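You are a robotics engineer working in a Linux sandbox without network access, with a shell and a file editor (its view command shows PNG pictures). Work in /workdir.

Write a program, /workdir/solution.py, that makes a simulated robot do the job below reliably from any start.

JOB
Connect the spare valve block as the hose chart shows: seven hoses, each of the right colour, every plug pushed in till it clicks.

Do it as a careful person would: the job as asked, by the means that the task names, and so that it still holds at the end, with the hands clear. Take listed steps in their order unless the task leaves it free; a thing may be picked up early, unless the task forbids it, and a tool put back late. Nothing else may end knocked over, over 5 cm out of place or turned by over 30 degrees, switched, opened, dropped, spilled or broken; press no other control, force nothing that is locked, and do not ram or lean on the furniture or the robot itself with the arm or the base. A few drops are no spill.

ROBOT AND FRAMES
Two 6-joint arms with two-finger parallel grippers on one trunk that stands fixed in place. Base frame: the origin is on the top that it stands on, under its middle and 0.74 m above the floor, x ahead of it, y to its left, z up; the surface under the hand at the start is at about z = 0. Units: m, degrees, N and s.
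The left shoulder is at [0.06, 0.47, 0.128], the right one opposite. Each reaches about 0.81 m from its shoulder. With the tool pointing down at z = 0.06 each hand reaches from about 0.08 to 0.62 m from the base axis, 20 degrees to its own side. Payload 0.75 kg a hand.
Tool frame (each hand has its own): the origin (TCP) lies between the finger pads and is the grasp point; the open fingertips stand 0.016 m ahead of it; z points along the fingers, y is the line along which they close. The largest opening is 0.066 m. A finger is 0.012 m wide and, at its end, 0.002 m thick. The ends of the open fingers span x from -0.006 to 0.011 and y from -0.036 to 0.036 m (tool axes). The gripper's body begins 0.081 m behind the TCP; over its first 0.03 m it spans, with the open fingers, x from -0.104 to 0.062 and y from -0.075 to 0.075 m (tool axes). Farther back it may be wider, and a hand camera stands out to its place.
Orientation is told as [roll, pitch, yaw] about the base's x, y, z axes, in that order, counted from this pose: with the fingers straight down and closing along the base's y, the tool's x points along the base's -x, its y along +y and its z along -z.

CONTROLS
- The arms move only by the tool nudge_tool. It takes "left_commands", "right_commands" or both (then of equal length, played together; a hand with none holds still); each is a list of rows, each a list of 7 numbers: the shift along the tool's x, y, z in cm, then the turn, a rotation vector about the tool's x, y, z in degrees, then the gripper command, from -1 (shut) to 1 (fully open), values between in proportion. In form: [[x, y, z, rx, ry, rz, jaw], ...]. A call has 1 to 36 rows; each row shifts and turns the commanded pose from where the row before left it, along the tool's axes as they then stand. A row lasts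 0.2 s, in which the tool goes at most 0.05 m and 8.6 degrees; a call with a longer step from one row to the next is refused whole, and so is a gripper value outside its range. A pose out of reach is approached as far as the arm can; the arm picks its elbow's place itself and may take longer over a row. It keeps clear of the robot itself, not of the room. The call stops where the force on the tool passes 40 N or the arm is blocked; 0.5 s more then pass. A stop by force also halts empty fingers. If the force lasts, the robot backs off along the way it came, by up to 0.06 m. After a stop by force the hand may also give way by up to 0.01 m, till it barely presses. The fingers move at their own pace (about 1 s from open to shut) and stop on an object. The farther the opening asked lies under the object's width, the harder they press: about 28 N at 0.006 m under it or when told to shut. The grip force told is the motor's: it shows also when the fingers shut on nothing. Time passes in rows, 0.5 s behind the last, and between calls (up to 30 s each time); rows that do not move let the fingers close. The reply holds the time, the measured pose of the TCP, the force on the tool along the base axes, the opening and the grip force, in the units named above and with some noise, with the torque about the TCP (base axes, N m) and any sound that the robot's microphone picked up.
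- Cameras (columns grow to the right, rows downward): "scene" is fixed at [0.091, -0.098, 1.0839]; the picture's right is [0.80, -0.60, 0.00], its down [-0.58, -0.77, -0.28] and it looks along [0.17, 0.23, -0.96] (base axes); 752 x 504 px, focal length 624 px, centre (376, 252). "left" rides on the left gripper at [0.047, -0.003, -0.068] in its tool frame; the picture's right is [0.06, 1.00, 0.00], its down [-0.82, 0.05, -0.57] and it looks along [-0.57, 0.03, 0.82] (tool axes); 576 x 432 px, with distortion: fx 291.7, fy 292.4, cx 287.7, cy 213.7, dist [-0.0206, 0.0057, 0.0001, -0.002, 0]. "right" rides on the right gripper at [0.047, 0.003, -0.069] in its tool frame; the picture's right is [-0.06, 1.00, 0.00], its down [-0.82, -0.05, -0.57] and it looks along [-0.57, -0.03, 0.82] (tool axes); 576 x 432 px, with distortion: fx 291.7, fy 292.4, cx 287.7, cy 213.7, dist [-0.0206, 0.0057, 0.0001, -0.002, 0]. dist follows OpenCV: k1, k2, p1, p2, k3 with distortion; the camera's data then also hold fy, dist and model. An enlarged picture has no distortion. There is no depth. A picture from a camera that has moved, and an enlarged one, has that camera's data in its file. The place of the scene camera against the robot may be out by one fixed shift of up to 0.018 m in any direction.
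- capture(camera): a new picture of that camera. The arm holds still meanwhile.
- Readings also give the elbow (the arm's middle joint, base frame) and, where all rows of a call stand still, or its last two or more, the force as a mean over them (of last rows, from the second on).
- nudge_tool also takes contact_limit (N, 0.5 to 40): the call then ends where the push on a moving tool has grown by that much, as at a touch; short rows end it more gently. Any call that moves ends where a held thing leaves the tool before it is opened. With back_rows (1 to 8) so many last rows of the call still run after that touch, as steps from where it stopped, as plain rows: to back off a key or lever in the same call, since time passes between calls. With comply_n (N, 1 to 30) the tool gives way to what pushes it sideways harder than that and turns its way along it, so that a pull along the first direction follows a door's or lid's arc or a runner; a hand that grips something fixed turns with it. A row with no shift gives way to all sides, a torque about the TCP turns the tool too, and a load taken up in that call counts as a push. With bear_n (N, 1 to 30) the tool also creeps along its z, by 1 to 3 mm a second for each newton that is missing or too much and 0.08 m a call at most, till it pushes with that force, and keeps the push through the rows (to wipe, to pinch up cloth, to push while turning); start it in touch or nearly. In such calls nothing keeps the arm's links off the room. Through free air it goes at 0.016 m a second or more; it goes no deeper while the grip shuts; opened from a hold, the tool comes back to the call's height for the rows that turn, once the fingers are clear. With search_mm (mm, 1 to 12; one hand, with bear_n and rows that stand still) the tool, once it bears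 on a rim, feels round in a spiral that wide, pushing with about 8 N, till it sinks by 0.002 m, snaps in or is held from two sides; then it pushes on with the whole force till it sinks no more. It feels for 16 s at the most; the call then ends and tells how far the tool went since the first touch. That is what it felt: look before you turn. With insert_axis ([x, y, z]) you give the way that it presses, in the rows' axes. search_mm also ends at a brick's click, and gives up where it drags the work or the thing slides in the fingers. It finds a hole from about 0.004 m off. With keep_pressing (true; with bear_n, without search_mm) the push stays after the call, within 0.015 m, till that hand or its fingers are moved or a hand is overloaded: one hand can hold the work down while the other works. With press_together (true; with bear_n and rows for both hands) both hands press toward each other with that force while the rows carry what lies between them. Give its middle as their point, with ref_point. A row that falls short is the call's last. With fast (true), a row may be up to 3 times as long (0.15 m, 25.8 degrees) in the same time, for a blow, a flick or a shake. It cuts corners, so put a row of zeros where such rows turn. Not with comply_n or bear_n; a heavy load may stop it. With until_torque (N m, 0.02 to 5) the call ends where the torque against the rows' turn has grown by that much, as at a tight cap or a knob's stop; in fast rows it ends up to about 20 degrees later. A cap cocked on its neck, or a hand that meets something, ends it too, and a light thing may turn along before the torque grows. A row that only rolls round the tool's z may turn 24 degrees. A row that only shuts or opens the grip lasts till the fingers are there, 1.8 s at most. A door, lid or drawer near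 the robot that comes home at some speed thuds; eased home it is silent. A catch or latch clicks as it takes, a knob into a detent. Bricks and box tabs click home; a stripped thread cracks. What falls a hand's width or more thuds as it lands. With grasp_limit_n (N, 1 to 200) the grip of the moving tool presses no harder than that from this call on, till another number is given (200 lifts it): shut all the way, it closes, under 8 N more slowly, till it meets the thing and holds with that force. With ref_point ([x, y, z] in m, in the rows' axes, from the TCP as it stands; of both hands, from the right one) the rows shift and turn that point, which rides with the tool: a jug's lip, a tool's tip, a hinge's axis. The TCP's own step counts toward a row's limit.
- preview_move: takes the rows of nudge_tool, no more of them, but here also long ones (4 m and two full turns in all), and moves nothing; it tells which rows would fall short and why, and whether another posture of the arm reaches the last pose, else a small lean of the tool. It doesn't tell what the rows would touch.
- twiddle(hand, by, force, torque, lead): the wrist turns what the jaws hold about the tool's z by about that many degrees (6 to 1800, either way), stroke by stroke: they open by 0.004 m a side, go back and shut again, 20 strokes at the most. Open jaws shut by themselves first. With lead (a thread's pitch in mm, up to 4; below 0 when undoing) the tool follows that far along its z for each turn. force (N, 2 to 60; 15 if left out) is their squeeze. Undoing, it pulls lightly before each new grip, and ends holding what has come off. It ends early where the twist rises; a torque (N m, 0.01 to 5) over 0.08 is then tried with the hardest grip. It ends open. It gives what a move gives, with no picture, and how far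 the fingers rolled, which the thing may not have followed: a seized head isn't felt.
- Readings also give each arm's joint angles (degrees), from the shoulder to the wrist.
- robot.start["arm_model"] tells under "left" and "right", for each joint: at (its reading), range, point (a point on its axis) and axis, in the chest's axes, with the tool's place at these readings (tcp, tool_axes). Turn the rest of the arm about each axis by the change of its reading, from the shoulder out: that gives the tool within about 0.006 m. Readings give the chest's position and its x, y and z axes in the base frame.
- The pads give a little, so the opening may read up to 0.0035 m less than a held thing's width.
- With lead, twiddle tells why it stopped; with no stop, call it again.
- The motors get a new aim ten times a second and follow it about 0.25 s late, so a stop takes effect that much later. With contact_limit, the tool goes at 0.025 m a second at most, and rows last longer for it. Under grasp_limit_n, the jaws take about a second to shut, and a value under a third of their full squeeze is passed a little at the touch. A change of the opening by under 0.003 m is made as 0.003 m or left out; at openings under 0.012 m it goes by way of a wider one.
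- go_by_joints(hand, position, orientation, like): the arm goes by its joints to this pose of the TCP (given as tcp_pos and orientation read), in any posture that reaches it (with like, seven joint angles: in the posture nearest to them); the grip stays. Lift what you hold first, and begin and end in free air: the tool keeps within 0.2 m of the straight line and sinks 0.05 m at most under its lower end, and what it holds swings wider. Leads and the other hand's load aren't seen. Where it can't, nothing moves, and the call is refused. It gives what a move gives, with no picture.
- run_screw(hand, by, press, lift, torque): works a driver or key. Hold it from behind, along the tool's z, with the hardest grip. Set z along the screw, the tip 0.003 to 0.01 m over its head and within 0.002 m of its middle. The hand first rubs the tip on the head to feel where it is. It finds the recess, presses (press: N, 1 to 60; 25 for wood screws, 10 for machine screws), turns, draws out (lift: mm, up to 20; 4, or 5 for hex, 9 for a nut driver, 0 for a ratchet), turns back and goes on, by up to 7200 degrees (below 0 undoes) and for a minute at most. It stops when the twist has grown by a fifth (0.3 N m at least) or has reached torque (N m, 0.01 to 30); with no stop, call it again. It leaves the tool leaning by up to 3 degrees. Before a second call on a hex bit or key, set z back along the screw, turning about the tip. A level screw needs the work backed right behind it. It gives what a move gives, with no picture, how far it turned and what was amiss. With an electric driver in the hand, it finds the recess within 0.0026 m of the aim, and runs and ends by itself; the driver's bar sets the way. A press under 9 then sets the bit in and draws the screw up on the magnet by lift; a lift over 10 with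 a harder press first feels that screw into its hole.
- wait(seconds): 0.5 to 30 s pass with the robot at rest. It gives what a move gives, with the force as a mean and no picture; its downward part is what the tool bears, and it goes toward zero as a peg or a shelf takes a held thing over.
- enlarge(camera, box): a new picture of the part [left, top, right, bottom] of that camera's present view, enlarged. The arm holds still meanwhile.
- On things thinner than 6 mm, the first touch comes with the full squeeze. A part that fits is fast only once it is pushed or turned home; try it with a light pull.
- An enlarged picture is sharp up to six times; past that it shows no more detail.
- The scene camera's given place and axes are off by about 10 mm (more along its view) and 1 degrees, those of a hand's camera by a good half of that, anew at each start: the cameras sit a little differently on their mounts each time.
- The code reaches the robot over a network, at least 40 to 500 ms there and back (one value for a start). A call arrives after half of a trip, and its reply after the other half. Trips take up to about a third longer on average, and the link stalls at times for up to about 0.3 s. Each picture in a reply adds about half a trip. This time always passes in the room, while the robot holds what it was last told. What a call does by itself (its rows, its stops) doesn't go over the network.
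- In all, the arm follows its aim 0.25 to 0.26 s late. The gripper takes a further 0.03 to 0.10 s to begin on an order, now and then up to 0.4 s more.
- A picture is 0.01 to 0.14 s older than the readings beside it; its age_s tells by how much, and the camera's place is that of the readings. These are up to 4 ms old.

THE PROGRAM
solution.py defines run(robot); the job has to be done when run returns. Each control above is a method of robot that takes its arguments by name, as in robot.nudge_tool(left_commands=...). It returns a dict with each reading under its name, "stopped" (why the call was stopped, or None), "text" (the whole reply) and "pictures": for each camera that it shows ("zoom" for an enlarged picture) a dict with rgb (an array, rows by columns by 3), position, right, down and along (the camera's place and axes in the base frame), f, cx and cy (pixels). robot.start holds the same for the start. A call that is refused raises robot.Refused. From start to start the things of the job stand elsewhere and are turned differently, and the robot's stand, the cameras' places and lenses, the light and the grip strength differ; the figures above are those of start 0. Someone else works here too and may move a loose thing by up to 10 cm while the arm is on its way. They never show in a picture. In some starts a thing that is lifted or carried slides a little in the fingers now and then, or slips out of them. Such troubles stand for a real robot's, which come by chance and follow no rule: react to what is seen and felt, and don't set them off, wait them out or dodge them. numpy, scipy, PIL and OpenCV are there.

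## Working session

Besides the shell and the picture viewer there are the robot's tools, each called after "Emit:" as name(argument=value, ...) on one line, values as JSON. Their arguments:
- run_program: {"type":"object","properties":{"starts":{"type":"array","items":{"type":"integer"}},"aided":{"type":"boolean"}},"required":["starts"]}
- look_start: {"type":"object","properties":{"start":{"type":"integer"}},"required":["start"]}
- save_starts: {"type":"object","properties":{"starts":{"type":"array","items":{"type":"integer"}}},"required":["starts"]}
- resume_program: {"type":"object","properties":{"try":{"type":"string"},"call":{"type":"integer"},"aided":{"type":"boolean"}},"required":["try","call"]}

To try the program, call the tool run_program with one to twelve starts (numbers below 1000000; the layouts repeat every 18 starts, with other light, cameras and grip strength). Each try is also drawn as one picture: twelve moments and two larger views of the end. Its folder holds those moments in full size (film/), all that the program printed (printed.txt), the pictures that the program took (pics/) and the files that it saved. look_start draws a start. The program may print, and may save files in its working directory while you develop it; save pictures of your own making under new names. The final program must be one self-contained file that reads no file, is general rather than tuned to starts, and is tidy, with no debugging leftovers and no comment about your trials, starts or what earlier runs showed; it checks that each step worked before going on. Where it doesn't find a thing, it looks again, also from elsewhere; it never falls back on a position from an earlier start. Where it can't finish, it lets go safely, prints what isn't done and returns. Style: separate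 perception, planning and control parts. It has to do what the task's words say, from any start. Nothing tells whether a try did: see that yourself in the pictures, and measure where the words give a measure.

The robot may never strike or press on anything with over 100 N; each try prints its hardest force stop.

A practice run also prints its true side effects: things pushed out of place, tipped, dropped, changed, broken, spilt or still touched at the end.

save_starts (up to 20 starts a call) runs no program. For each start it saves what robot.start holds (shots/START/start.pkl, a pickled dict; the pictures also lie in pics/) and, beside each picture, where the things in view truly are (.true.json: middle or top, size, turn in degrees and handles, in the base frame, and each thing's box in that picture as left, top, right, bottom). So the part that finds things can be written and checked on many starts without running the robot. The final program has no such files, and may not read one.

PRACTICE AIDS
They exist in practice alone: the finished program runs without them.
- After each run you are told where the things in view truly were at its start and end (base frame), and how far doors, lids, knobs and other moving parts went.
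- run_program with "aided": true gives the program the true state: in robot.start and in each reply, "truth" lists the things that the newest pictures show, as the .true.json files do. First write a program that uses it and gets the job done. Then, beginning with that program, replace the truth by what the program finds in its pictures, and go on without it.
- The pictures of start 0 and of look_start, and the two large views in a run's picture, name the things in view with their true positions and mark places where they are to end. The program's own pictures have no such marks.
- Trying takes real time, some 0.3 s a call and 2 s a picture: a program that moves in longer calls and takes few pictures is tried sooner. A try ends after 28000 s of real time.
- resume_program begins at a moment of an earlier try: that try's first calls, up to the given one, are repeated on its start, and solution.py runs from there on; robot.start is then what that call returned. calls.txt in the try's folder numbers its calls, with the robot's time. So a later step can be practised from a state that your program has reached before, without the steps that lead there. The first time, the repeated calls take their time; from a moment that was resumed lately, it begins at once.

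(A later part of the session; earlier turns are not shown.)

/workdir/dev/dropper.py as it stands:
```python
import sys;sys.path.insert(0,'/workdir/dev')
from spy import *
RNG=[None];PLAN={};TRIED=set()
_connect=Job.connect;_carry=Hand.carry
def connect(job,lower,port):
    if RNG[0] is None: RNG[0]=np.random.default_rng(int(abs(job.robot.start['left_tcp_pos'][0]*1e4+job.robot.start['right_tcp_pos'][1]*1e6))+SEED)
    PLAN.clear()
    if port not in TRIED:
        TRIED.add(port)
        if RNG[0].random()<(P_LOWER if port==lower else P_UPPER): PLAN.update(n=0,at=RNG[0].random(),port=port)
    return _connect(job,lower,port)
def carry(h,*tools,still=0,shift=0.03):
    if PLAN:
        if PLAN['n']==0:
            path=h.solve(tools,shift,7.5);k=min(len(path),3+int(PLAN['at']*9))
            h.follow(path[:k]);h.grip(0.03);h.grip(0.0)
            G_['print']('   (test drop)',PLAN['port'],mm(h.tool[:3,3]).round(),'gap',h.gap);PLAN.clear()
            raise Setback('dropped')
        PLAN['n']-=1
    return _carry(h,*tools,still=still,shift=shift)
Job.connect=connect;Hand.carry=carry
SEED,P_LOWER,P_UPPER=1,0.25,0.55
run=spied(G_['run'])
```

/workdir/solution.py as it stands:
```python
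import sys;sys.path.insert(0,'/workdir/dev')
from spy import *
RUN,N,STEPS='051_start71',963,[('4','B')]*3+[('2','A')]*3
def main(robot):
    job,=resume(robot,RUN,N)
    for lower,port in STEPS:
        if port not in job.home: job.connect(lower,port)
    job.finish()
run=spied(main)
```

```bash
cd /workdir; cat src/b_view.py src/c_block.py src/g_chart.py
```

```text
# ----------------------------------------------------------------------------
# Perception: pictures
# ----------------------------------------------------------------------------

class View:
    """One picture with its lens model and the camera pose that the robot reports."""

    def __init__(self, picture):
        self.rgb = np.asarray(picture["rgb"], np.float32)
        axes = np.array([picture["right"], picture["down"], picture["along"]]).T
        self.reported = pose(picture["position"], Rotation.from_matrix(axes).as_matrix())
        self.focal = np.array([picture["f"], picture.get("fy", picture["f"])])
        self.centre = np.array([picture["cx"], picture["cy"]]) - 0.5
        self.dist = np.asarray(picture.get("dist", np.zeros(5)), float)
        self.size = np.array(self.rgb.shape[1::-1])
        self.camera = self.reported
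        self.hidden = np.zeros(self.rgb.shape[:2], np.uint8)

    def _distort(self, x, y):
        k1, k2, p1, p2, _ = self.dist
        r2 = np.minimum(x * x + y * y, 4.0)
        gain = 1 + k1 * r2 + k2 * r2 * r2
        return np.stack([x * gain + 2 * p1 * x * y + p2 * (r2 + 2 * x * x),
                         y * gain + p1 * (r2 + 2 * y * y) + 2 * p2 * x * y], -1)

    def pixels(self, points):
        """Pixels of points given in the camera's frame."""
        depth = np.maximum(points[..., 2], 1e-4)
        return self._distort(points[..., 0] / depth, points[..., 1] / depth) * self.focal + self.centre

    def rays(self, pixels):
        """Directions (of depth one) in the camera's frame through these pixels."""
        seen = (np.asarray(pixels, float) - self.centre) / self.focal
        ideal = seen.copy()
        for _ in range(4):
            ideal += seen - self._distort(ideal[..., 0], ideal[..., 1])
        return np.concatenate([ideal, np.ones(ideal.shape[:-1] + (1,))], -1)

    def shows(self, pixels, margin=0):
        return np.all((pixels >= margin) & (pixels <= self.size - 1 - margin), -1)

    def hide(self, corners):
        """Mark the outline of a convex body, its corners given in the camera's frame, as hiding what lies behind."""
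        points = (corners[:, None, None] + np.linspace(0, 1, 9)[:, None] * (corners - corners[:, None])[:, :, None])
        points = points[points[..., 2] > 0.01]
        if len(points):
            pixels = np.clip(points[:, :2] / points[:, 2:] * self.focal + self.centre, -3e4, 3e4)
            cv2.fillConvexPoly(self.hidden, cv2.convexHull(np.round(pixels).astype(np.int32)), 1)

    def sample(self, points, image=None):
        """The picture's values at a grid of camera-frame points, and where they are valid."""
        pixels = self.pixels(points).astype(np.float32)
        image = self.rgb if image is None else image
        hidden = cv2.remap(self.hidden, pixels, None, cv2.INTER_NEAREST, borderValue=1)
        values = cv2.remap(image, pixels, None, cv2.INTER_LINEAR, borderMode=cv2.BORDER_REPLICATE)
        return values, (hidden == 0) & (points[..., 2] > 0.01)


def log_colour(rgb):
    return np.log(rgb + np.float32(14.0))


def blueness(rgb):
    logs = log_colour(rgb)
    return logs[..., 2] - logs[..., 0]


def yellowness(rgb):
    logs = log_colour(rgb)
    return (logs[..., 0] + logs[..., 1]) / 2 - logs[..., 2]


def redness(rgb):
    logs = log_colour(rgb)
    return logs[..., 0] - logs[..., 1]


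def lightness(rgb):
    return log_colour(rgb).mean(-1)


def plane_grid(centre, across, along, half_width, half_height, step):
    """Points of a rectangle in space, as rows by columns by 3."""
    columns = np.arange(-round(half_width / step), round(half_width / step) + 1) * step
    rows = np.arange(-round(half_height / step), round(half_height / step) + 1) * step
    return centre + columns[None, :, None] * across + rows[:, None, None] * along


def peak(score):
    """Sub-pixel (column, row) and height of a score map's maximum; None if it lies on the border."""
    row, column = np.unravel_index(np.argmax(score), score.shape)
    if not (0 < row < score.shape[0] - 1 and 0 < column < score.shape[1] - 1):
        return None

    def vertex(a, b, c):
        return 0.5 * (a - c) / min(a - 2 * b + c, -1e-9)
    return (np.array([column + vertex(*score[row, column - 1:column + 2]),
                      row + vertex(*score[row - 1:row + 2, column])]), float(score[row, column]))


# ----------------------------------------------------------------------------
# Perception: the valve block
# Its frame: origin in the mouth of port 4, x into the ports, y to the left, z up.
# ----------------------------------------------------------------------------

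PITCH = 0.034
LOWER_ROW_HEIGHT = 0.034
UPPER_ROW = np.array([0.0555, 0.0, 0.0655])
NUMBERS, LETTERS = "1234567", "ABCDEFG"
PORTS = {name: np.array([0.0, (3 - i) * PITCH, 0.0]) + UPPER_ROW * (row is LETTERS)
         for row in (NUMBERS, LETTERS) for i, name in enumerate(row)}
BLOCK_PARTS = [box_corners((-0.007, 0.098), (-0.141, 0.141), (-0.034, -0.029)),
               box_corners((0.0, 0.08), (-0.131, 0.131), (-0.034, 0.016)),
               box_corners((0.0, 0.08), (-0.12, 0.12), (0.0, 0.03)),
               box_corners((0.0555, 0.082), (-0.123, 0.123), (0.0, 0.098))]
LATTICE = np.array([[[0.0, -i * PITCH, 0.0] + UPPER_ROW * row for i in range(-6, 7)] for row in (0, 1)])
MARK_STEP = 0.0005


class Mark:
    """A flat feature of the block that can be matched in a picture."""

    def __init__(self, kind, port, offset, on_top=False):
        self.kind, self.port = kind, port
        self.centre = PORTS[port] + offset
        self.across = np.array([0.0, 1.0, 0.0])
        self.along = np.array([1.0, 0.0, 0.0]) if on_top else UP
        self.normal = UP if on_top else np.array([-1.0, 0.0, 0.0])
        self.channel = {"ring": blueness, "yellow": yellowness, "white": lightness, "button": redness}[kind]
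        self.half = {"ring": (0.011, 0.011), "button": (0.006, 0.006)}.get(kind, (0.012, 0.0095))
        x, y, _ = np.moveaxis(plane_grid(0, *np.eye(3)[:2], *self.half, MARK_STEP), -1, 0)
        radius = np.hypot(x, y)
        inside = {"ring": np.minimum(0.009 - radius, radius - 0.0055),
                  "button": 0.003 - radius}.get(kind, np.minimum(0.009 - abs(x), 0.0072 - abs(y)))
        self.template = np.clip(0.5 + inside / 0.001, 0, 1).astype(np.float32)

    def match(self, view, block, reach):
        """Pixel and quality of this mark near where the block's pose (in the camera) puts it."""
        centre = apply(block, self.centre)
        if -unit(centre) @ block[:3, :3] @ self.normal < 0.25 or not view.shows(view.pixels(centre), 4):
            return None
        grid = plane_grid(self.centre, self.across, self.along, self.half[0] + reach, self.half[1] + reach, MARK_STEP)
        patch = self.channel(view.sample(apply(block, grid))[0])
        if self.kind in ("yellow", "white"):
            patch = cv2.morphologyEx(patch, cv2.MORPH_CLOSE, np.ones((9, 9), np.uint8))
        found = peak(cv2.matchTemplate(patch, self.template, cv2.TM_CCOEFF_NORMED))
        if found is None or found[1] < 0.8:
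            return None
        shift = found[0] * MARK_STEP - reach
        return view.pixels(apply(block, self.centre + shift[0] * self.across + shift[1] * self.along)), found[1]


MARKS = ([Mark("ring", port, 0.0) for port in PORTS]
         + [Mark("yellow", port, [0, 0, 0.0192]) for port in LETTERS]
         + [Mark("yellow", port, [0.0118, 0, 0.030], on_top=True) for port in LETTERS]
         + [Mark("white", port, [0, 0, -0.0192]) for port in NUMBERS]
         + [Mark("button", port, [0.0383, 0, 0.0285], on_top=True) for port in NUMBERS])


def fit_block(view, guess, points, pixels, spread, noise=0.5):
    """Robust pose of the block in the camera from matched points, held loosely to the guess."""
    points, pixels = np.array(points), np.array(pixels)
    pivot = pose(points.mean(0))

    def moved(six):
        return guess @ pivot @ small_pose(six) @ inverse(pivot)

    def misfit(six):
        return np.r_[((view.pixels(apply(moved(six), points)) - pixels) / noise).ravel(), six / spread]
    six = np.zeros(6)
    for scale in (20.0, 2.0):
        six = least_squares(misfit, six, loss="cauchy", f_scale=scale, x_scale=spread, max_nfev=25).x
    block = moved(six)
    return block, np.linalg.norm(view.pixels(apply(block, points)) - pixels, axis=1)


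def track_block(view, guess, reach=0.013):
    """Refine the block's pose in the camera. Returns it with the marks that agree, or None."""
    block, spread = guess, np.array([0.01] * 3 + [0.04] * 3)
    for reach in (reach, 0.004):
        found = [(mark, mark.match(view, block, reach)) for mark in MARKS]
        found = [(mark, hit[0]) for mark, hit in found if hit]
        if len(found) < 4:
            return None
        block, errors = fit_block(view, block, [m.centre for m, _ in found], [p for _, p in found], spread)
    good = [mark for (mark, _), error in zip(found, errors) if error < 1.5]
    return (block, good) if len(good) >= 4 else None


def ring_centres(view):
    """Pixels of the closed blue rings in a picture."""
    blue = cv2.GaussianBlur(blueness(view.rgb), (0, 0), 0.7)
    centres = []
    for threshold in np.median(blue) + np.arange(0.2, 1.3, 0.15):
        contours, tree = cv2.findContours((blue > threshold).astype(np.uint8), cv2.RETR_CCOMP, cv2.CHAIN_APPROX_NONE)
        for contour, links in zip(contours, tree[0] if contours else []):
            area = cv2.contourArea(contour)
            if links[2] < 0 or not 60 < area < 6000 or not 0.15 < cv2.contourArea(contours[links[2]]) / area < 0.7:
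                continue
            centre, axes, _ = cv2.fitEllipse(contour)
            if abs(area / (np.pi / 4 * axes[0] * axes[1]) - 1) < 0.06 and all(
                    np.linalg.norm(c - centre) > 4 for c in centres):
                centres.append(np.array(centre))
    return np.array(centres).reshape(-1, 2)


def ring_lattice(view, rings):
    """The best fit of two overlong rows of ports to these rings: its pose in the camera and the ports that match."""
    rays, turned = view.rays(rings), view.camera[:3, :3].T
    gaps = np.linalg.norm(rings[:, None] - rings, axis=2) + np.eye(len(rings)) * 1e6
    spread, fits = np.array([0.03] * 3 + [0.15] * 3), []
    central = np.argsort(np.linalg.norm(rings - rings.mean(0), axis=1))[:6]
    for seed, row in itertools.product(central, (0.0, 1.0)):
        pair = np.c_[rays[seed], -rays[np.argmin(gaps[seed])]]
        depth = abs(np.linalg.lstsq(pair, PITCH * turned[:, 1], rcond=None)[0][0])
        lattice = pose(rays[seed] * depth - turned @ UPPER_ROW * row, turned)
        for gate in (0.4, 0.4, 0.25, 0.15, 0.1):
            distance = np.linalg.norm(view.pixels(apply(lattice, LATTICE))[..., None, :] - rings, axis=-1)
            matched = distance.min(-1) < gate * gaps[seed].min()
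            if matched.sum() >= 3:
                nearest = rings[distance.argmin(-1)[matched]]
                lattice, _ = fit_block(view, lattice, LATTICE[matched], nearest, spread, 2.0)
        fits.append((lattice, matched))
    return max(fits, key=lambda fit: fit[1].any(1).all() * len(set(np.nonzero(fit[1])[1])) + fit[1].sum())


def find_block(view, guess=None):
    """The block's pose in the camera with the marks that agree; None if it is not clear where its rows end."""
    rings = ring_centres(view)
    if len(rings) < 5:
        return None
    lattice, matched = ring_lattice(view, rings)
    upper = LATTICE[1] + box_corners([0.0], (-0.011, 0.011), (-0.011, 0.011))[:, None]
    absent = view.sample(apply(lattice, upper))[1].all(0) & ~matched.any(0)
    options = []
    for first in range(len(NUMBERS)):
        block, columns = lattice @ pose(LATTICE[0, first + 3]), slice(first, first + len(NUMBERS))
        doubt = 2 * (matched.sum() - matched[:, columns].sum()) + absent[columns].sum()
        options.append((doubt + (0 if guess is None else abs((inverse(guess) @ block)[1, 3]) / 0.008), block))
    best, second = sorted(options, key=lambda option: option[0])[:2]
    return track_block(view, best[1]) if second[0] - best[0] >= 1 else None
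# ----------------------------------------------------------------------------
# Perception: the hose chart
# Its measures are in letter spacings: the letters stand in a level row, the numbers in a row below them.
# ----------------------------------------------------------------------------

LINE_TOP, LINE_BOTTOM = 0.47, 1.54


def yellow_labels(view):
    """Rays through the middles of the yellow patches that lie on light paper."""
    smooth = cv2.GaussianBlur(view.rgb, (0, 0), 0.7)
    yellow = cv2.morphologyEx(yellowness(smooth) - np.maximum(redness(smooth), 0), cv2.MORPH_CLOSE, disc(2))
    light, centres = lightness(smooth), []
    for threshold in np.arange(0.3, 1.05, 0.1):
        for contour in cv2.findContours((yellow > threshold).astype(np.uint8), cv2.RETR_LIST, cv2.CHAIN_APPROX_NONE)[0]:
            moments = cv2.moments(cv2.convexHull(contour))
            area, is_hole = moments["m00"], cv2.contourArea(contour, oriented=True) > 0
            if is_hole or not 50 < area < 4000 or cv2.contourArea(contour) < 0.5 * area:
                continue
            centre = np.array([moments["m10"], moments["m01"]]) / area
            around = np.rint(centre + 1.35 * (contour[:, 0] - centre)).astype(int)
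            if view.shows(around).all() and all(np.linalg.norm(c - centre) > 0.9 * np.sqrt(area) for c in centres):
                inner, outer = (np.median(light[p[:, 1], p[:, 0]]) for p in (contour[:, 0], around))
                if outer > inner:
                    centres.append(centre)
    return view.rays(np.reshape(centres, (-1, 2)))


def letter_row(view):
    """Where the chart's first letter is in the camera and the step to the next, a step being of length one."""
    rays, best = yellow_labels(view), (1.5, None)
    for first, last in itertools.permutations(rays, 2):
        span = last - first
        along, aside = ((rays - first) @ axis / (span @ span) for axis in (span, np.cross([0, 0, 1], span)))
        row = np.flatnonzero((abs(aside) < 0.015) & (abs(along - 0.5) < 0.501))
        if len(row) != len(LETTERS):
            continue
        row = rays[row[np.argsort(along[row])]]
        equations = np.vstack([np.kron([1, k], np.cross(ray, np.eye(3))) for k, ray in enumerate(row)])
        origin, step = np.linalg.svd(equations)[2][-1].reshape(2, 3)
        origin, step = np.array([origin, step]) * np.sign(origin[2]) / np.linalg.norm(step)
        error = np.abs(view.pixels(origin + np.arange(len(row))[:, None] * step) - view.pixels(row)).max()
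        if error < best[0] and (view.camera[:3, :3] @ step)[1] < -0.8:
            best = (error, (origin, step))
    return best[1]


def chart_inks(view, origin, step, lean):
    """For each number, letter and colour: how much of the straight line between the two is drawn in that colour."""
    up = view.camera[2, :3] - view.camera[2, :3] @ step * step
    down = turn(step * np.radians(-lean)) @ -unit(up)
    sheet, seen = view.sample(plane_grid(origin + 3 * step + down, step, down, 3.2, 0.6, 0.02))
    logs = log_colour(sheet) - np.median(log_colour(sheet), axis=(0, 1))
    blue, red = ramp(logs[..., 2] - logs[..., 0], 0.15, 0.4), ramp(logs[..., 0] - logs[..., 1], 0.15, 0.4)
    inks = np.dstack([blue, ramp(logs.mean(-1), -0.3, -0.7) * (1 - blue) * (1 - red), red]) * seen.all()
    letter, number, part = np.meshgrid(range(7), range(7), np.linspace(0, 1, 40))
    columns = np.rint((letter + (number - letter) * part + 0.2) / 0.02).astype(int)
    rows = np.rint((LINE_TOP + (LINE_BOTTOM - LINE_TOP) * part - 0.4) / 0.02).astype(int)
    return inks[rows, columns].mean(2)


def read_chart(view):
    """{lower port: (upper port, colour)} as the chart's lines show it; None unless all seven are plain to see."""
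    row = letter_row(view)
    if row is None:
        return None
    readings = []
    for lean in range(10, 45):
        inks = chart_inks(view, *row, lean)
        lines = linear_sum_assignment(inks.max(-1), maximize=True)
        drawn = (*lines, inks[lines].argmax(1))
        weakest, total = inks[drawn].min(), inks[drawn].sum()
        inks[drawn] = 0
        readings.append((total, weakest - inks.max(), drawn))
    _, margin, drawn = max(readings, key=lambda reading: reading[0])
    if margin <= 0.2:
        return None
    return {NUMBERS[number]: (LETTERS[letter], COLOURS[colour]) for number, letter, colour in zip(*drawn)}
```

```bash
cd /workdir; cat src/e_fit.py src/m_kin.py; head -14 src/n_arm.py
```

```text
# ----------------------------------------------------------------------------
# Perception: a plug's exact pose, from its edges in a close picture
# ----------------------------------------------------------------------------

HEX_HALF, HEX_FLAT, CHAMFER = 0.01136, 0.007, 0.00093
STEM_TIP, STEM_RADIUS = 0.02486, 0.00293
COLLAR_END, COLLAR_RADIUS = -0.0165, 0.00573
HOSE_RADIUS = 0.0029
RING_INNER, RING_OUTER = 0.0055, 0.009
EDGE_BINS = 12
OUTLINE_SCALE = 0.986  # blurred edges show a plug slightly smaller, and so farther off, than it is
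LYING_SPREAD = np.r_[0.003, 0.003, 0.002, np.radians([5, 5, 7])]
RAISED_SPREAD = np.r_[0.003, 0.002, 0.003, np.radians([10, 14, 7])]
HELD_SPREAD = np.r_[0.004, 0.0012, 0.003, np.radians([5, 9, 3])]
PORT_SPREAD = np.r_[0.004, 0.0015, 0.0015, np.radians([15, 4, 4])]
GOOD_FIT = 0.19
FINE_STEP = np.array([4e-5] * 3 + [2e-3] * 3)


def round_x(x, radius, angles):
    return np.stack(np.broadcast_arrays(x, radius * np.cos(angles), radius * np.sin(angles)), -1)


def inside_plug(points):
    x, radius = points[..., 0], np.hypot(points[..., 1], points[..., 2])
    flats = np.abs(points @ round_x(0.0, 1.0, np.radians([0, 60, 120])).T).max(-1)
    body = flats < HEX_FLAT - np.maximum(0, abs(x) - HEX_HALF + CHAMFER)
    stem = (x < STEM_TIP) & (radius < STEM_RADIUS - np.maximum(0, x - STEM_TIP + CHAMFER))
    rear = radius < np.where(x > COLLAR_END, COLLAR_RADIUS, HOSE_RADIUS)
    return np.where(x > HEX_HALF, stem, np.where(x > -HEX_HALF, body, rear))


def plug_edges(eye):
    """Points and tangents of the edges and outlines that show from a place in the plug's frame."""
    def hexagon(x, flat):
        return round_x(x, flat / np.cos(np.pi / 6), np.radians(np.arange(30, 391, 60)))
    rims = [hexagon(side * (HEX_HALF - cut), HEX_FLAT - CHAMFER + cut) for cut in (CHAMFER, 0) for side in (-1, 1)]
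    lines = [np.linspace(rims[0][k], rims[1][k], 7) for k in range(6)]
    lines += [np.linspace(rim[k], rim[k + 1], 4) for rim in rims[:2] for k in range(6)]
    lines += [np.linspace(rim[k], rim[k + 1], 3) for rim in rims[2:] for k in range(6)]
    lines += [round_x(x, COLLAR_RADIUS, np.linspace(0, 2 * np.pi, 25)) for x in (COLLAR_END, -HEX_HALF - 0.00005)]
    toward, distance = np.arctan2(eye[2], eye[1]), max(np.hypot(eye[1], eye[2]), 0.01)
    for start, end, radius in ((HEX_HALF, STEM_TIP - CHAMFER, STEM_RADIUS), (COLLAR_END, -HEX_HALF, COLLAR_RADIUS),
                               (COLLAR_END - 0.008, COLLAR_END, HOSE_RADIUS)):
        grazing = np.arccos(radius / distance)
        lines += [round_x(np.linspace(start, end, 5), radius, toward + side * grazing) for side in (-1, 1)]
    cut = CHAMFER if STEM_TIP - eye[0] > distance else 0.0
    lines.append(round_x(STEM_TIP - cut, STEM_RADIUS - CHAMFER + cut, toward + np.linspace(-1.5, 1.5, 9)))
    points = np.vstack([(line[1:] + line[:-1]) / 2 for line in lines])
    tangents = np.vstack([line[1:] - line[:-1] for line in lines])
    rays = (eye - points) / np.linalg.norm(eye - points, axis=1)[:, None]
    sight_lines = points[:, None] * [1, 1.03, 1.03] + rays[:, None] * np.arange(0.001, 0.04, 0.001)[:, None]
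    shown = ~inside_plug(sight_lines).any(1)
    return points[shown], tangents[shown]


class EdgeMap:
    """Edge strength by direction around a point, resampled to a fixed number of cells to the millimetre."""

    STEP, HALF = 0.00016, 0.036

    def __init__(self, view, centre):
        along = unit(centre)
        right = unit(np.cross([0, 1, 0], along))
        self.axes, self.distance = np.array([right, np.cross(along, right), along]), np.linalg.norm(centre)
        grid = plane_grid(centre, *self.axes[:2], self.HALF, self.HALF, self.STEP)
        logs = cv2.GaussianBlur(log_colour(view.sample(grid)[0]), (0, 0), 1.3)
        dx, dy = (cv2.Sobel(logs, cv2.CV_32F, *order, scale=0.125) for order in ((1, 0), (0, 1)))
        xx, xy, yy = (dx * dx).mean(-1), (dx * dy).mean(-1), (dy * dy).mean(-1)
        angle, strength = 0.5 * np.arctan2(2 * xy, xx - yy), np.sqrt(xx + yy)
        floor = 3 * np.median(strength) + 0.004
        strength /= floor + cv2.dilate(strength, disc(3))
        self.maps = [strength ** 2 * np.abs(np.cos(angle - np.pi * k / EDGE_BINS)) ** 12 for k in range(EDGE_BINS)]

    def blurred(self, sigma):
        return np.array([cv2.GaussianBlur(m, (0, 0), sigma / self.STEP) for m in self.maps])

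    def cells(self, points):
        points = points @ self.axes.T
        return (points[..., :2] / points[..., 2:] * self.distance + self.HALF) / self.STEP


def fit_plug(view, guess, spread, sunk=0.0):
    """The pose in the camera of a plug near the guess, its stem so far in a port, and how well it matches (0 to 1)."""
    edges = EdgeMap(view, guess[:3, 3])
    coarse, *finer = [edges.blurred(sigma) for sigma in (0.0005, 0.0003, 0.00017, 0.0001)]
    random = np.random.default_rng(0)

    def placed(sixes, roll):
        tilt = Rotation.from_rotvec(sixes[..., 3:] * [0, 1, 1])
        spin = Rotation.from_rotvec((sixes[..., 3:4] + roll) * [1, 0, 0])
        return guess[:3, :3] @ (tilt * spin).as_matrix(), apply(guess, sixes[..., :3])

    def rate(sixes, roll, maps):
        rotation, centre = placed(sixes.mean(0), roll)
        points, tangents = plug_edges(-centre @ rotation)
        points, tangents = (part[points[:, 0] <= STEM_TIP - sunk] for part in (points, tangents))
        run = edges.cells((points + tangents) @ rotation.T + centre) - edges.cells(points @ rotation.T + centre)
        bins = np.rint(np.arctan2(run[:, 0], -run[:, 1]) / np.pi * EDGE_BINS).astype(int) % EDGE_BINS
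        rotations, centres = placed(sixes, roll)
        cells = edges.cells(points @ rotations.transpose(0, 2, 1) + centres[:, None])
        cells = np.clip(np.rint(cells).astype(int), 0, maps.shape[1] - 1)
        return maps[bins, cells[..., 1], cells[..., 0]].mean(1) * np.exp(-0.01 * ((sixes / spread) ** 2).sum(1))

    def refine(mean, covariance, roll, maps, rounds):
        for _ in range(rounds):
            sixes = random.multivariate_normal(mean, covariance, 400)
            scores = rate(sixes, roll, maps)
            elite = sixes[np.argsort(-scores)[:40]]
            mean, covariance = elite.mean(0), 1.5 * np.cov(elite.T) + np.diag(FINE_STEP ** 2)
        return scores.max(), mean, covariance, roll
    seeds = []
    for roll in np.radians([0.0, 30.0]):
        sixes = random.normal(size=(12000, 6)) * spread
        scores = rate(sixes, roll, coarse)
        for _ in range(4):
            seed = sixes[np.argmax(scores)]
            seeds.append(refine(seed, np.diag((spread / 3) ** 2), roll, finer[0], 4))
            scores[np.linalg.norm((sixes - seed) / spread, axis=1) < 1.2] = 0
    for maps, keep in zip(finer[1:], (3, 1)):
        seeds = [refine(*seed[1:], maps, 5) for seed in sorted(seeds, key=lambda s: -s[0])[:keep]]
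    score, mean, _, roll = seeds[0]
    rotation, centre = placed(mean, roll)
    return pose(centre * OUTLINE_SCALE, rotation), float(score)


def fit_loose_plug(view, flat):
    """The frame of a plug that seemed to lie flat on the table, though it may be raised along the line of sight."""
    ray = view.camera[:3, 3] - flat[:3, 3]
    best, quality = fit_plug(view, inverse(view.camera) @ flat, LYING_SPREAD)
    for height in (0.008, 0.018, 0.028, 0.04):
        raised = fit_plug(view, inverse(view.camera) @ pose(ray * height / ray[2]) @ flat, RAISED_SPREAD)
        if raised[1] > max(quality + 0.03, GOOD_FIT):
            best, quality = raised
    frame = unrolled(view.camera @ best)
    return frame if quality > GOOD_FIT and frame[2, 3] > PLUG_HEIGHT + 0.005 else flat


def fit_ring(view, mouth):
    """A port's frame in the camera, moved to where the upper arc of its blue ring is seen; None if it isn't."""
    blue, step = cv2.GaussianBlur(view.rgb[..., 2] - view.rgb[..., 0], (0, 0), 1.0), 0.00025
    patch = view.sample(apply(mouth, plane_grid(0, np.eye(3)[1], UP, 0.018, 0.018, step)), blue)[0]
    _, y, z = np.moveaxis(plane_grid(0, np.eye(3)[1], UP, 0.011, 0.011, step), -1, 0)
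    radius = np.hypot(y, z)
    band = ((radius > RING_INNER) & (radius < RING_OUTER)).astype(np.float32)
    found = peak(np.nan_to_num(cv2.matchTemplate(patch, band, cv2.TM_CCOEFF_NORMED,
                                                 mask=((z > -0.002) & (radius < 0.011)).astype(np.float32))))
    if found is None or found[1] < 0.6:
        return None
    shift = np.r_[0.0, found[0] * step - 0.007]
    angles, offsets = np.radians(np.arange(-15, 196, 7.5)), np.arange(-0.001, 0.00101, 0.00004)
    profiles, seen = view.sample(apply(mouth, shift + round_x(0.0, RING_OUTER + offsets, angles[:, None])), blue)
    fall = np.maximum(-np.gradient(profiles, axis=1), 1e-6) ** 3
    rim = apply(mouth, shift + round_x(0.0, RING_OUTER + fall @ offsets / fall.sum(1), angles))[seen.all(1)]
    eye, rays = inverse(mouth)[:3, 3], rim @ mouth[:3, :3]

    def misfit(centre):
        hits = eye + rays * ((centre[0] - eye[0]) / rays[:, :1])
        return np.r_[(np.linalg.norm(hits - centre, axis=1) - RING_OUTER) / 0.00008, centre[0] / 0.001]
    return mouth @ pose(least_squares(misfit, shift, loss="soft_l1", x_scale=0.001).x)


def port_is_empty(view, mouth):
    """Whether the port with this frame in the camera shows the whole of its blue ring."""
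    mouth = fit_ring(view, mouth)
    if mouth is None:
        return False
    radii, angles = np.array([[0.8], [1.2]]) * RING_OUTER, np.radians(np.arange(0, 360, 15))
    (ring, face), seen = view.sample(apply(mouth, round_x(0.0, radii, angles)), blueness(view.rgb))
    return bool(seen.all() and ring.min() > (ring[3:10].mean() + face[3:10].mean()) / 2)
# ----------------------------------------------------------------------------
# Control: one arm
# ----------------------------------------------------------------------------

MOVING_JOINTS = [0, 1, 3, 4, 5, 6]
ELBOW, WRIST = 2, 5
JOINT_STIFFNESS = np.array([200.0, 250.0, 300.0, 100.0, 250.0, 10.0])
FULL_GAP = 0.066
ROW_SHIFT, ROW_TURN, CALL_ROWS = 0.048, 8.4, 36
WRIST_SHORTFALL = np.radians(40.0)
EASY_REACH = 0.575


def jaw_for(gap):
    return float(np.clip(2 * gap / FULL_GAP - 1, -1, 1))


def finger_corners(gap, side):
    """A convex body that encloses one finger, in the tool's frame."""
    tip = box_corners((-0.003, 0.0085), (-0.001, 0.003), [0.017])
    root = box_corners((-0.025, 0.025), (-0.001, 0.04), [-0.06])
    return (np.vstack([tip, root]) + [0, gap / 2, 0]) * [1, side, 1]


class Chain:
    """Forward and inverse kinematics from the robot's own arm model."""

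    def __init__(self, start, side):
        model = start["arm_model"][side]
        chest = pose(start["chest position"], Rotation.from_matrix(np.transpose(start["chest axes"])).as_matrix())
        self.rest = np.radians(model["at"])[MOVING_JOINTS]
        self.limits = np.radians(model["range"])[MOVING_JOINTS]
        self.points = apply(chest, model["point"])[MOVING_JOINTS]
        self.axes = np.array([unit(chest[:3, :3] @ model["axis"][j]) for j in MOVING_JOINTS])
        self.cross = np.array([np.cross(np.eye(3), axis) for axis in self.axes])
        self.tool = chest @ pose(model["tcp"], Rotation.from_matrix(np.transpose(model["tool_axes"])).as_matrix())

    def frames(self, joints):
        frames = [np.eye(4)]
        for angle, cross, point in zip(joints - self.rest, self.cross, self.points):
            rotation = np.eye(3) + np.sin(angle) * cross + (1 - np.cos(angle)) * cross @ cross
            frames.append(frames[-1] @ pose(point - rotation @ point, rotation))
        return np.array(frames[1:])

    def forward(self, joints):
        return self.frames(joints)[-1] @ self.tool

    def jacobian(self, joints):
        frames = self.frames(joints)
        axes = np.einsum("nij,nj->ni", frames[:, :3, :3], self.axes)
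        points = np.einsum("nij,nj->ni", frames[:, :3, :3], self.points) + frames[:, :3, 3]
        return np.vstack([np.cross(axes, (frames[-1] @ self.tool)[:3, 3] - points).T, axes.T])

    def inverse(self, target, joints):
        """The joint angles nearest to the given ones that reach the pose, or None."""
        for _ in range(40):
            error = difference(target, self.forward(joints))
            if np.abs(error).max() < 1e-5:
                return joints
            jacobian = self.jacobian(joints)
            step = np.linalg.solve(jacobian.T @ jacobian + 1e-5 * np.eye(6), jacobian.T @ error)
            joints = joints + step * min(1.0, 0.4 / np.abs(step).max())
        return None

    def within_reach(self, tool):
        """This pose, drawn level toward the shoulder if the arm would be nearly straight in it."""
        out = apply(tool @ inverse(self.tool), self.points[4]) - self.points[1]
        excess = np.linalg.norm(out[:2]) - np.sqrt(max(EASY_REACH ** 2 - out[2] ** 2, 0.0))
        return pose(-max(excess, 0.0) * unit(out * [1, 1, 0])) @ tool

    def margin(self, joints):
        """How far, in degrees, the nearest joint is from its limit."""
        return np.degrees(np.minimum(joints - self.limits[:, 0], self.limits[:, 1] - joints).min())


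def between(start, end, shift, degrees):
    """Evenly spaced poses after the start up to the end, in steps no longer than those given."""
    six = difference(end, start)
    count = np.ceil(max(np.linalg.norm(six[:3]) / shift, np.degrees(np.linalg.norm(six[3:])) / degrees, 1))
    return [pose(start[:3, 3] + six[:3] * t, turn(six[3:] * t) @ start[:3, :3])
            for t in np.arange(1, count + 1) / count]


class Setback(Exception):
    """A step has not worked; the hand has to recover and look again."""


class OutOfReach(Setback):
    """A pose that the arm cannot take."""


class Arm:
    """Moves one arm in true coordinates: it allows for joint offsets and for friction in the joints."""

    def __init__(self, robot, side):
        self.robot, self.side = robot, side
        self.sign = 1.0 if side == "left" else -1.0
```

```bash
cd /workdir; cp -r src src_054; python - <<'E'
s=open('dev/dropper.py').read()
s=s.replace("k=min(len(path),3+int(PLAN['at']*9))","k=min(len(path),2+int(PLAN['at']**1.5*(len(path)-1)))").replace("SEED,P_LOWER,P_UPPER=1,0.25,0.55","SEED,P_LOWER,P_UPPER=2,0.3,0.45")
open('dev/dropper.py','w').write(s)
E
cp dev/dropper.py solution.py; df -h /workdir | tail -1; du -sh runs
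```

```text
/dev/vda        252G   32G   50G  39% /
30G	runs
```

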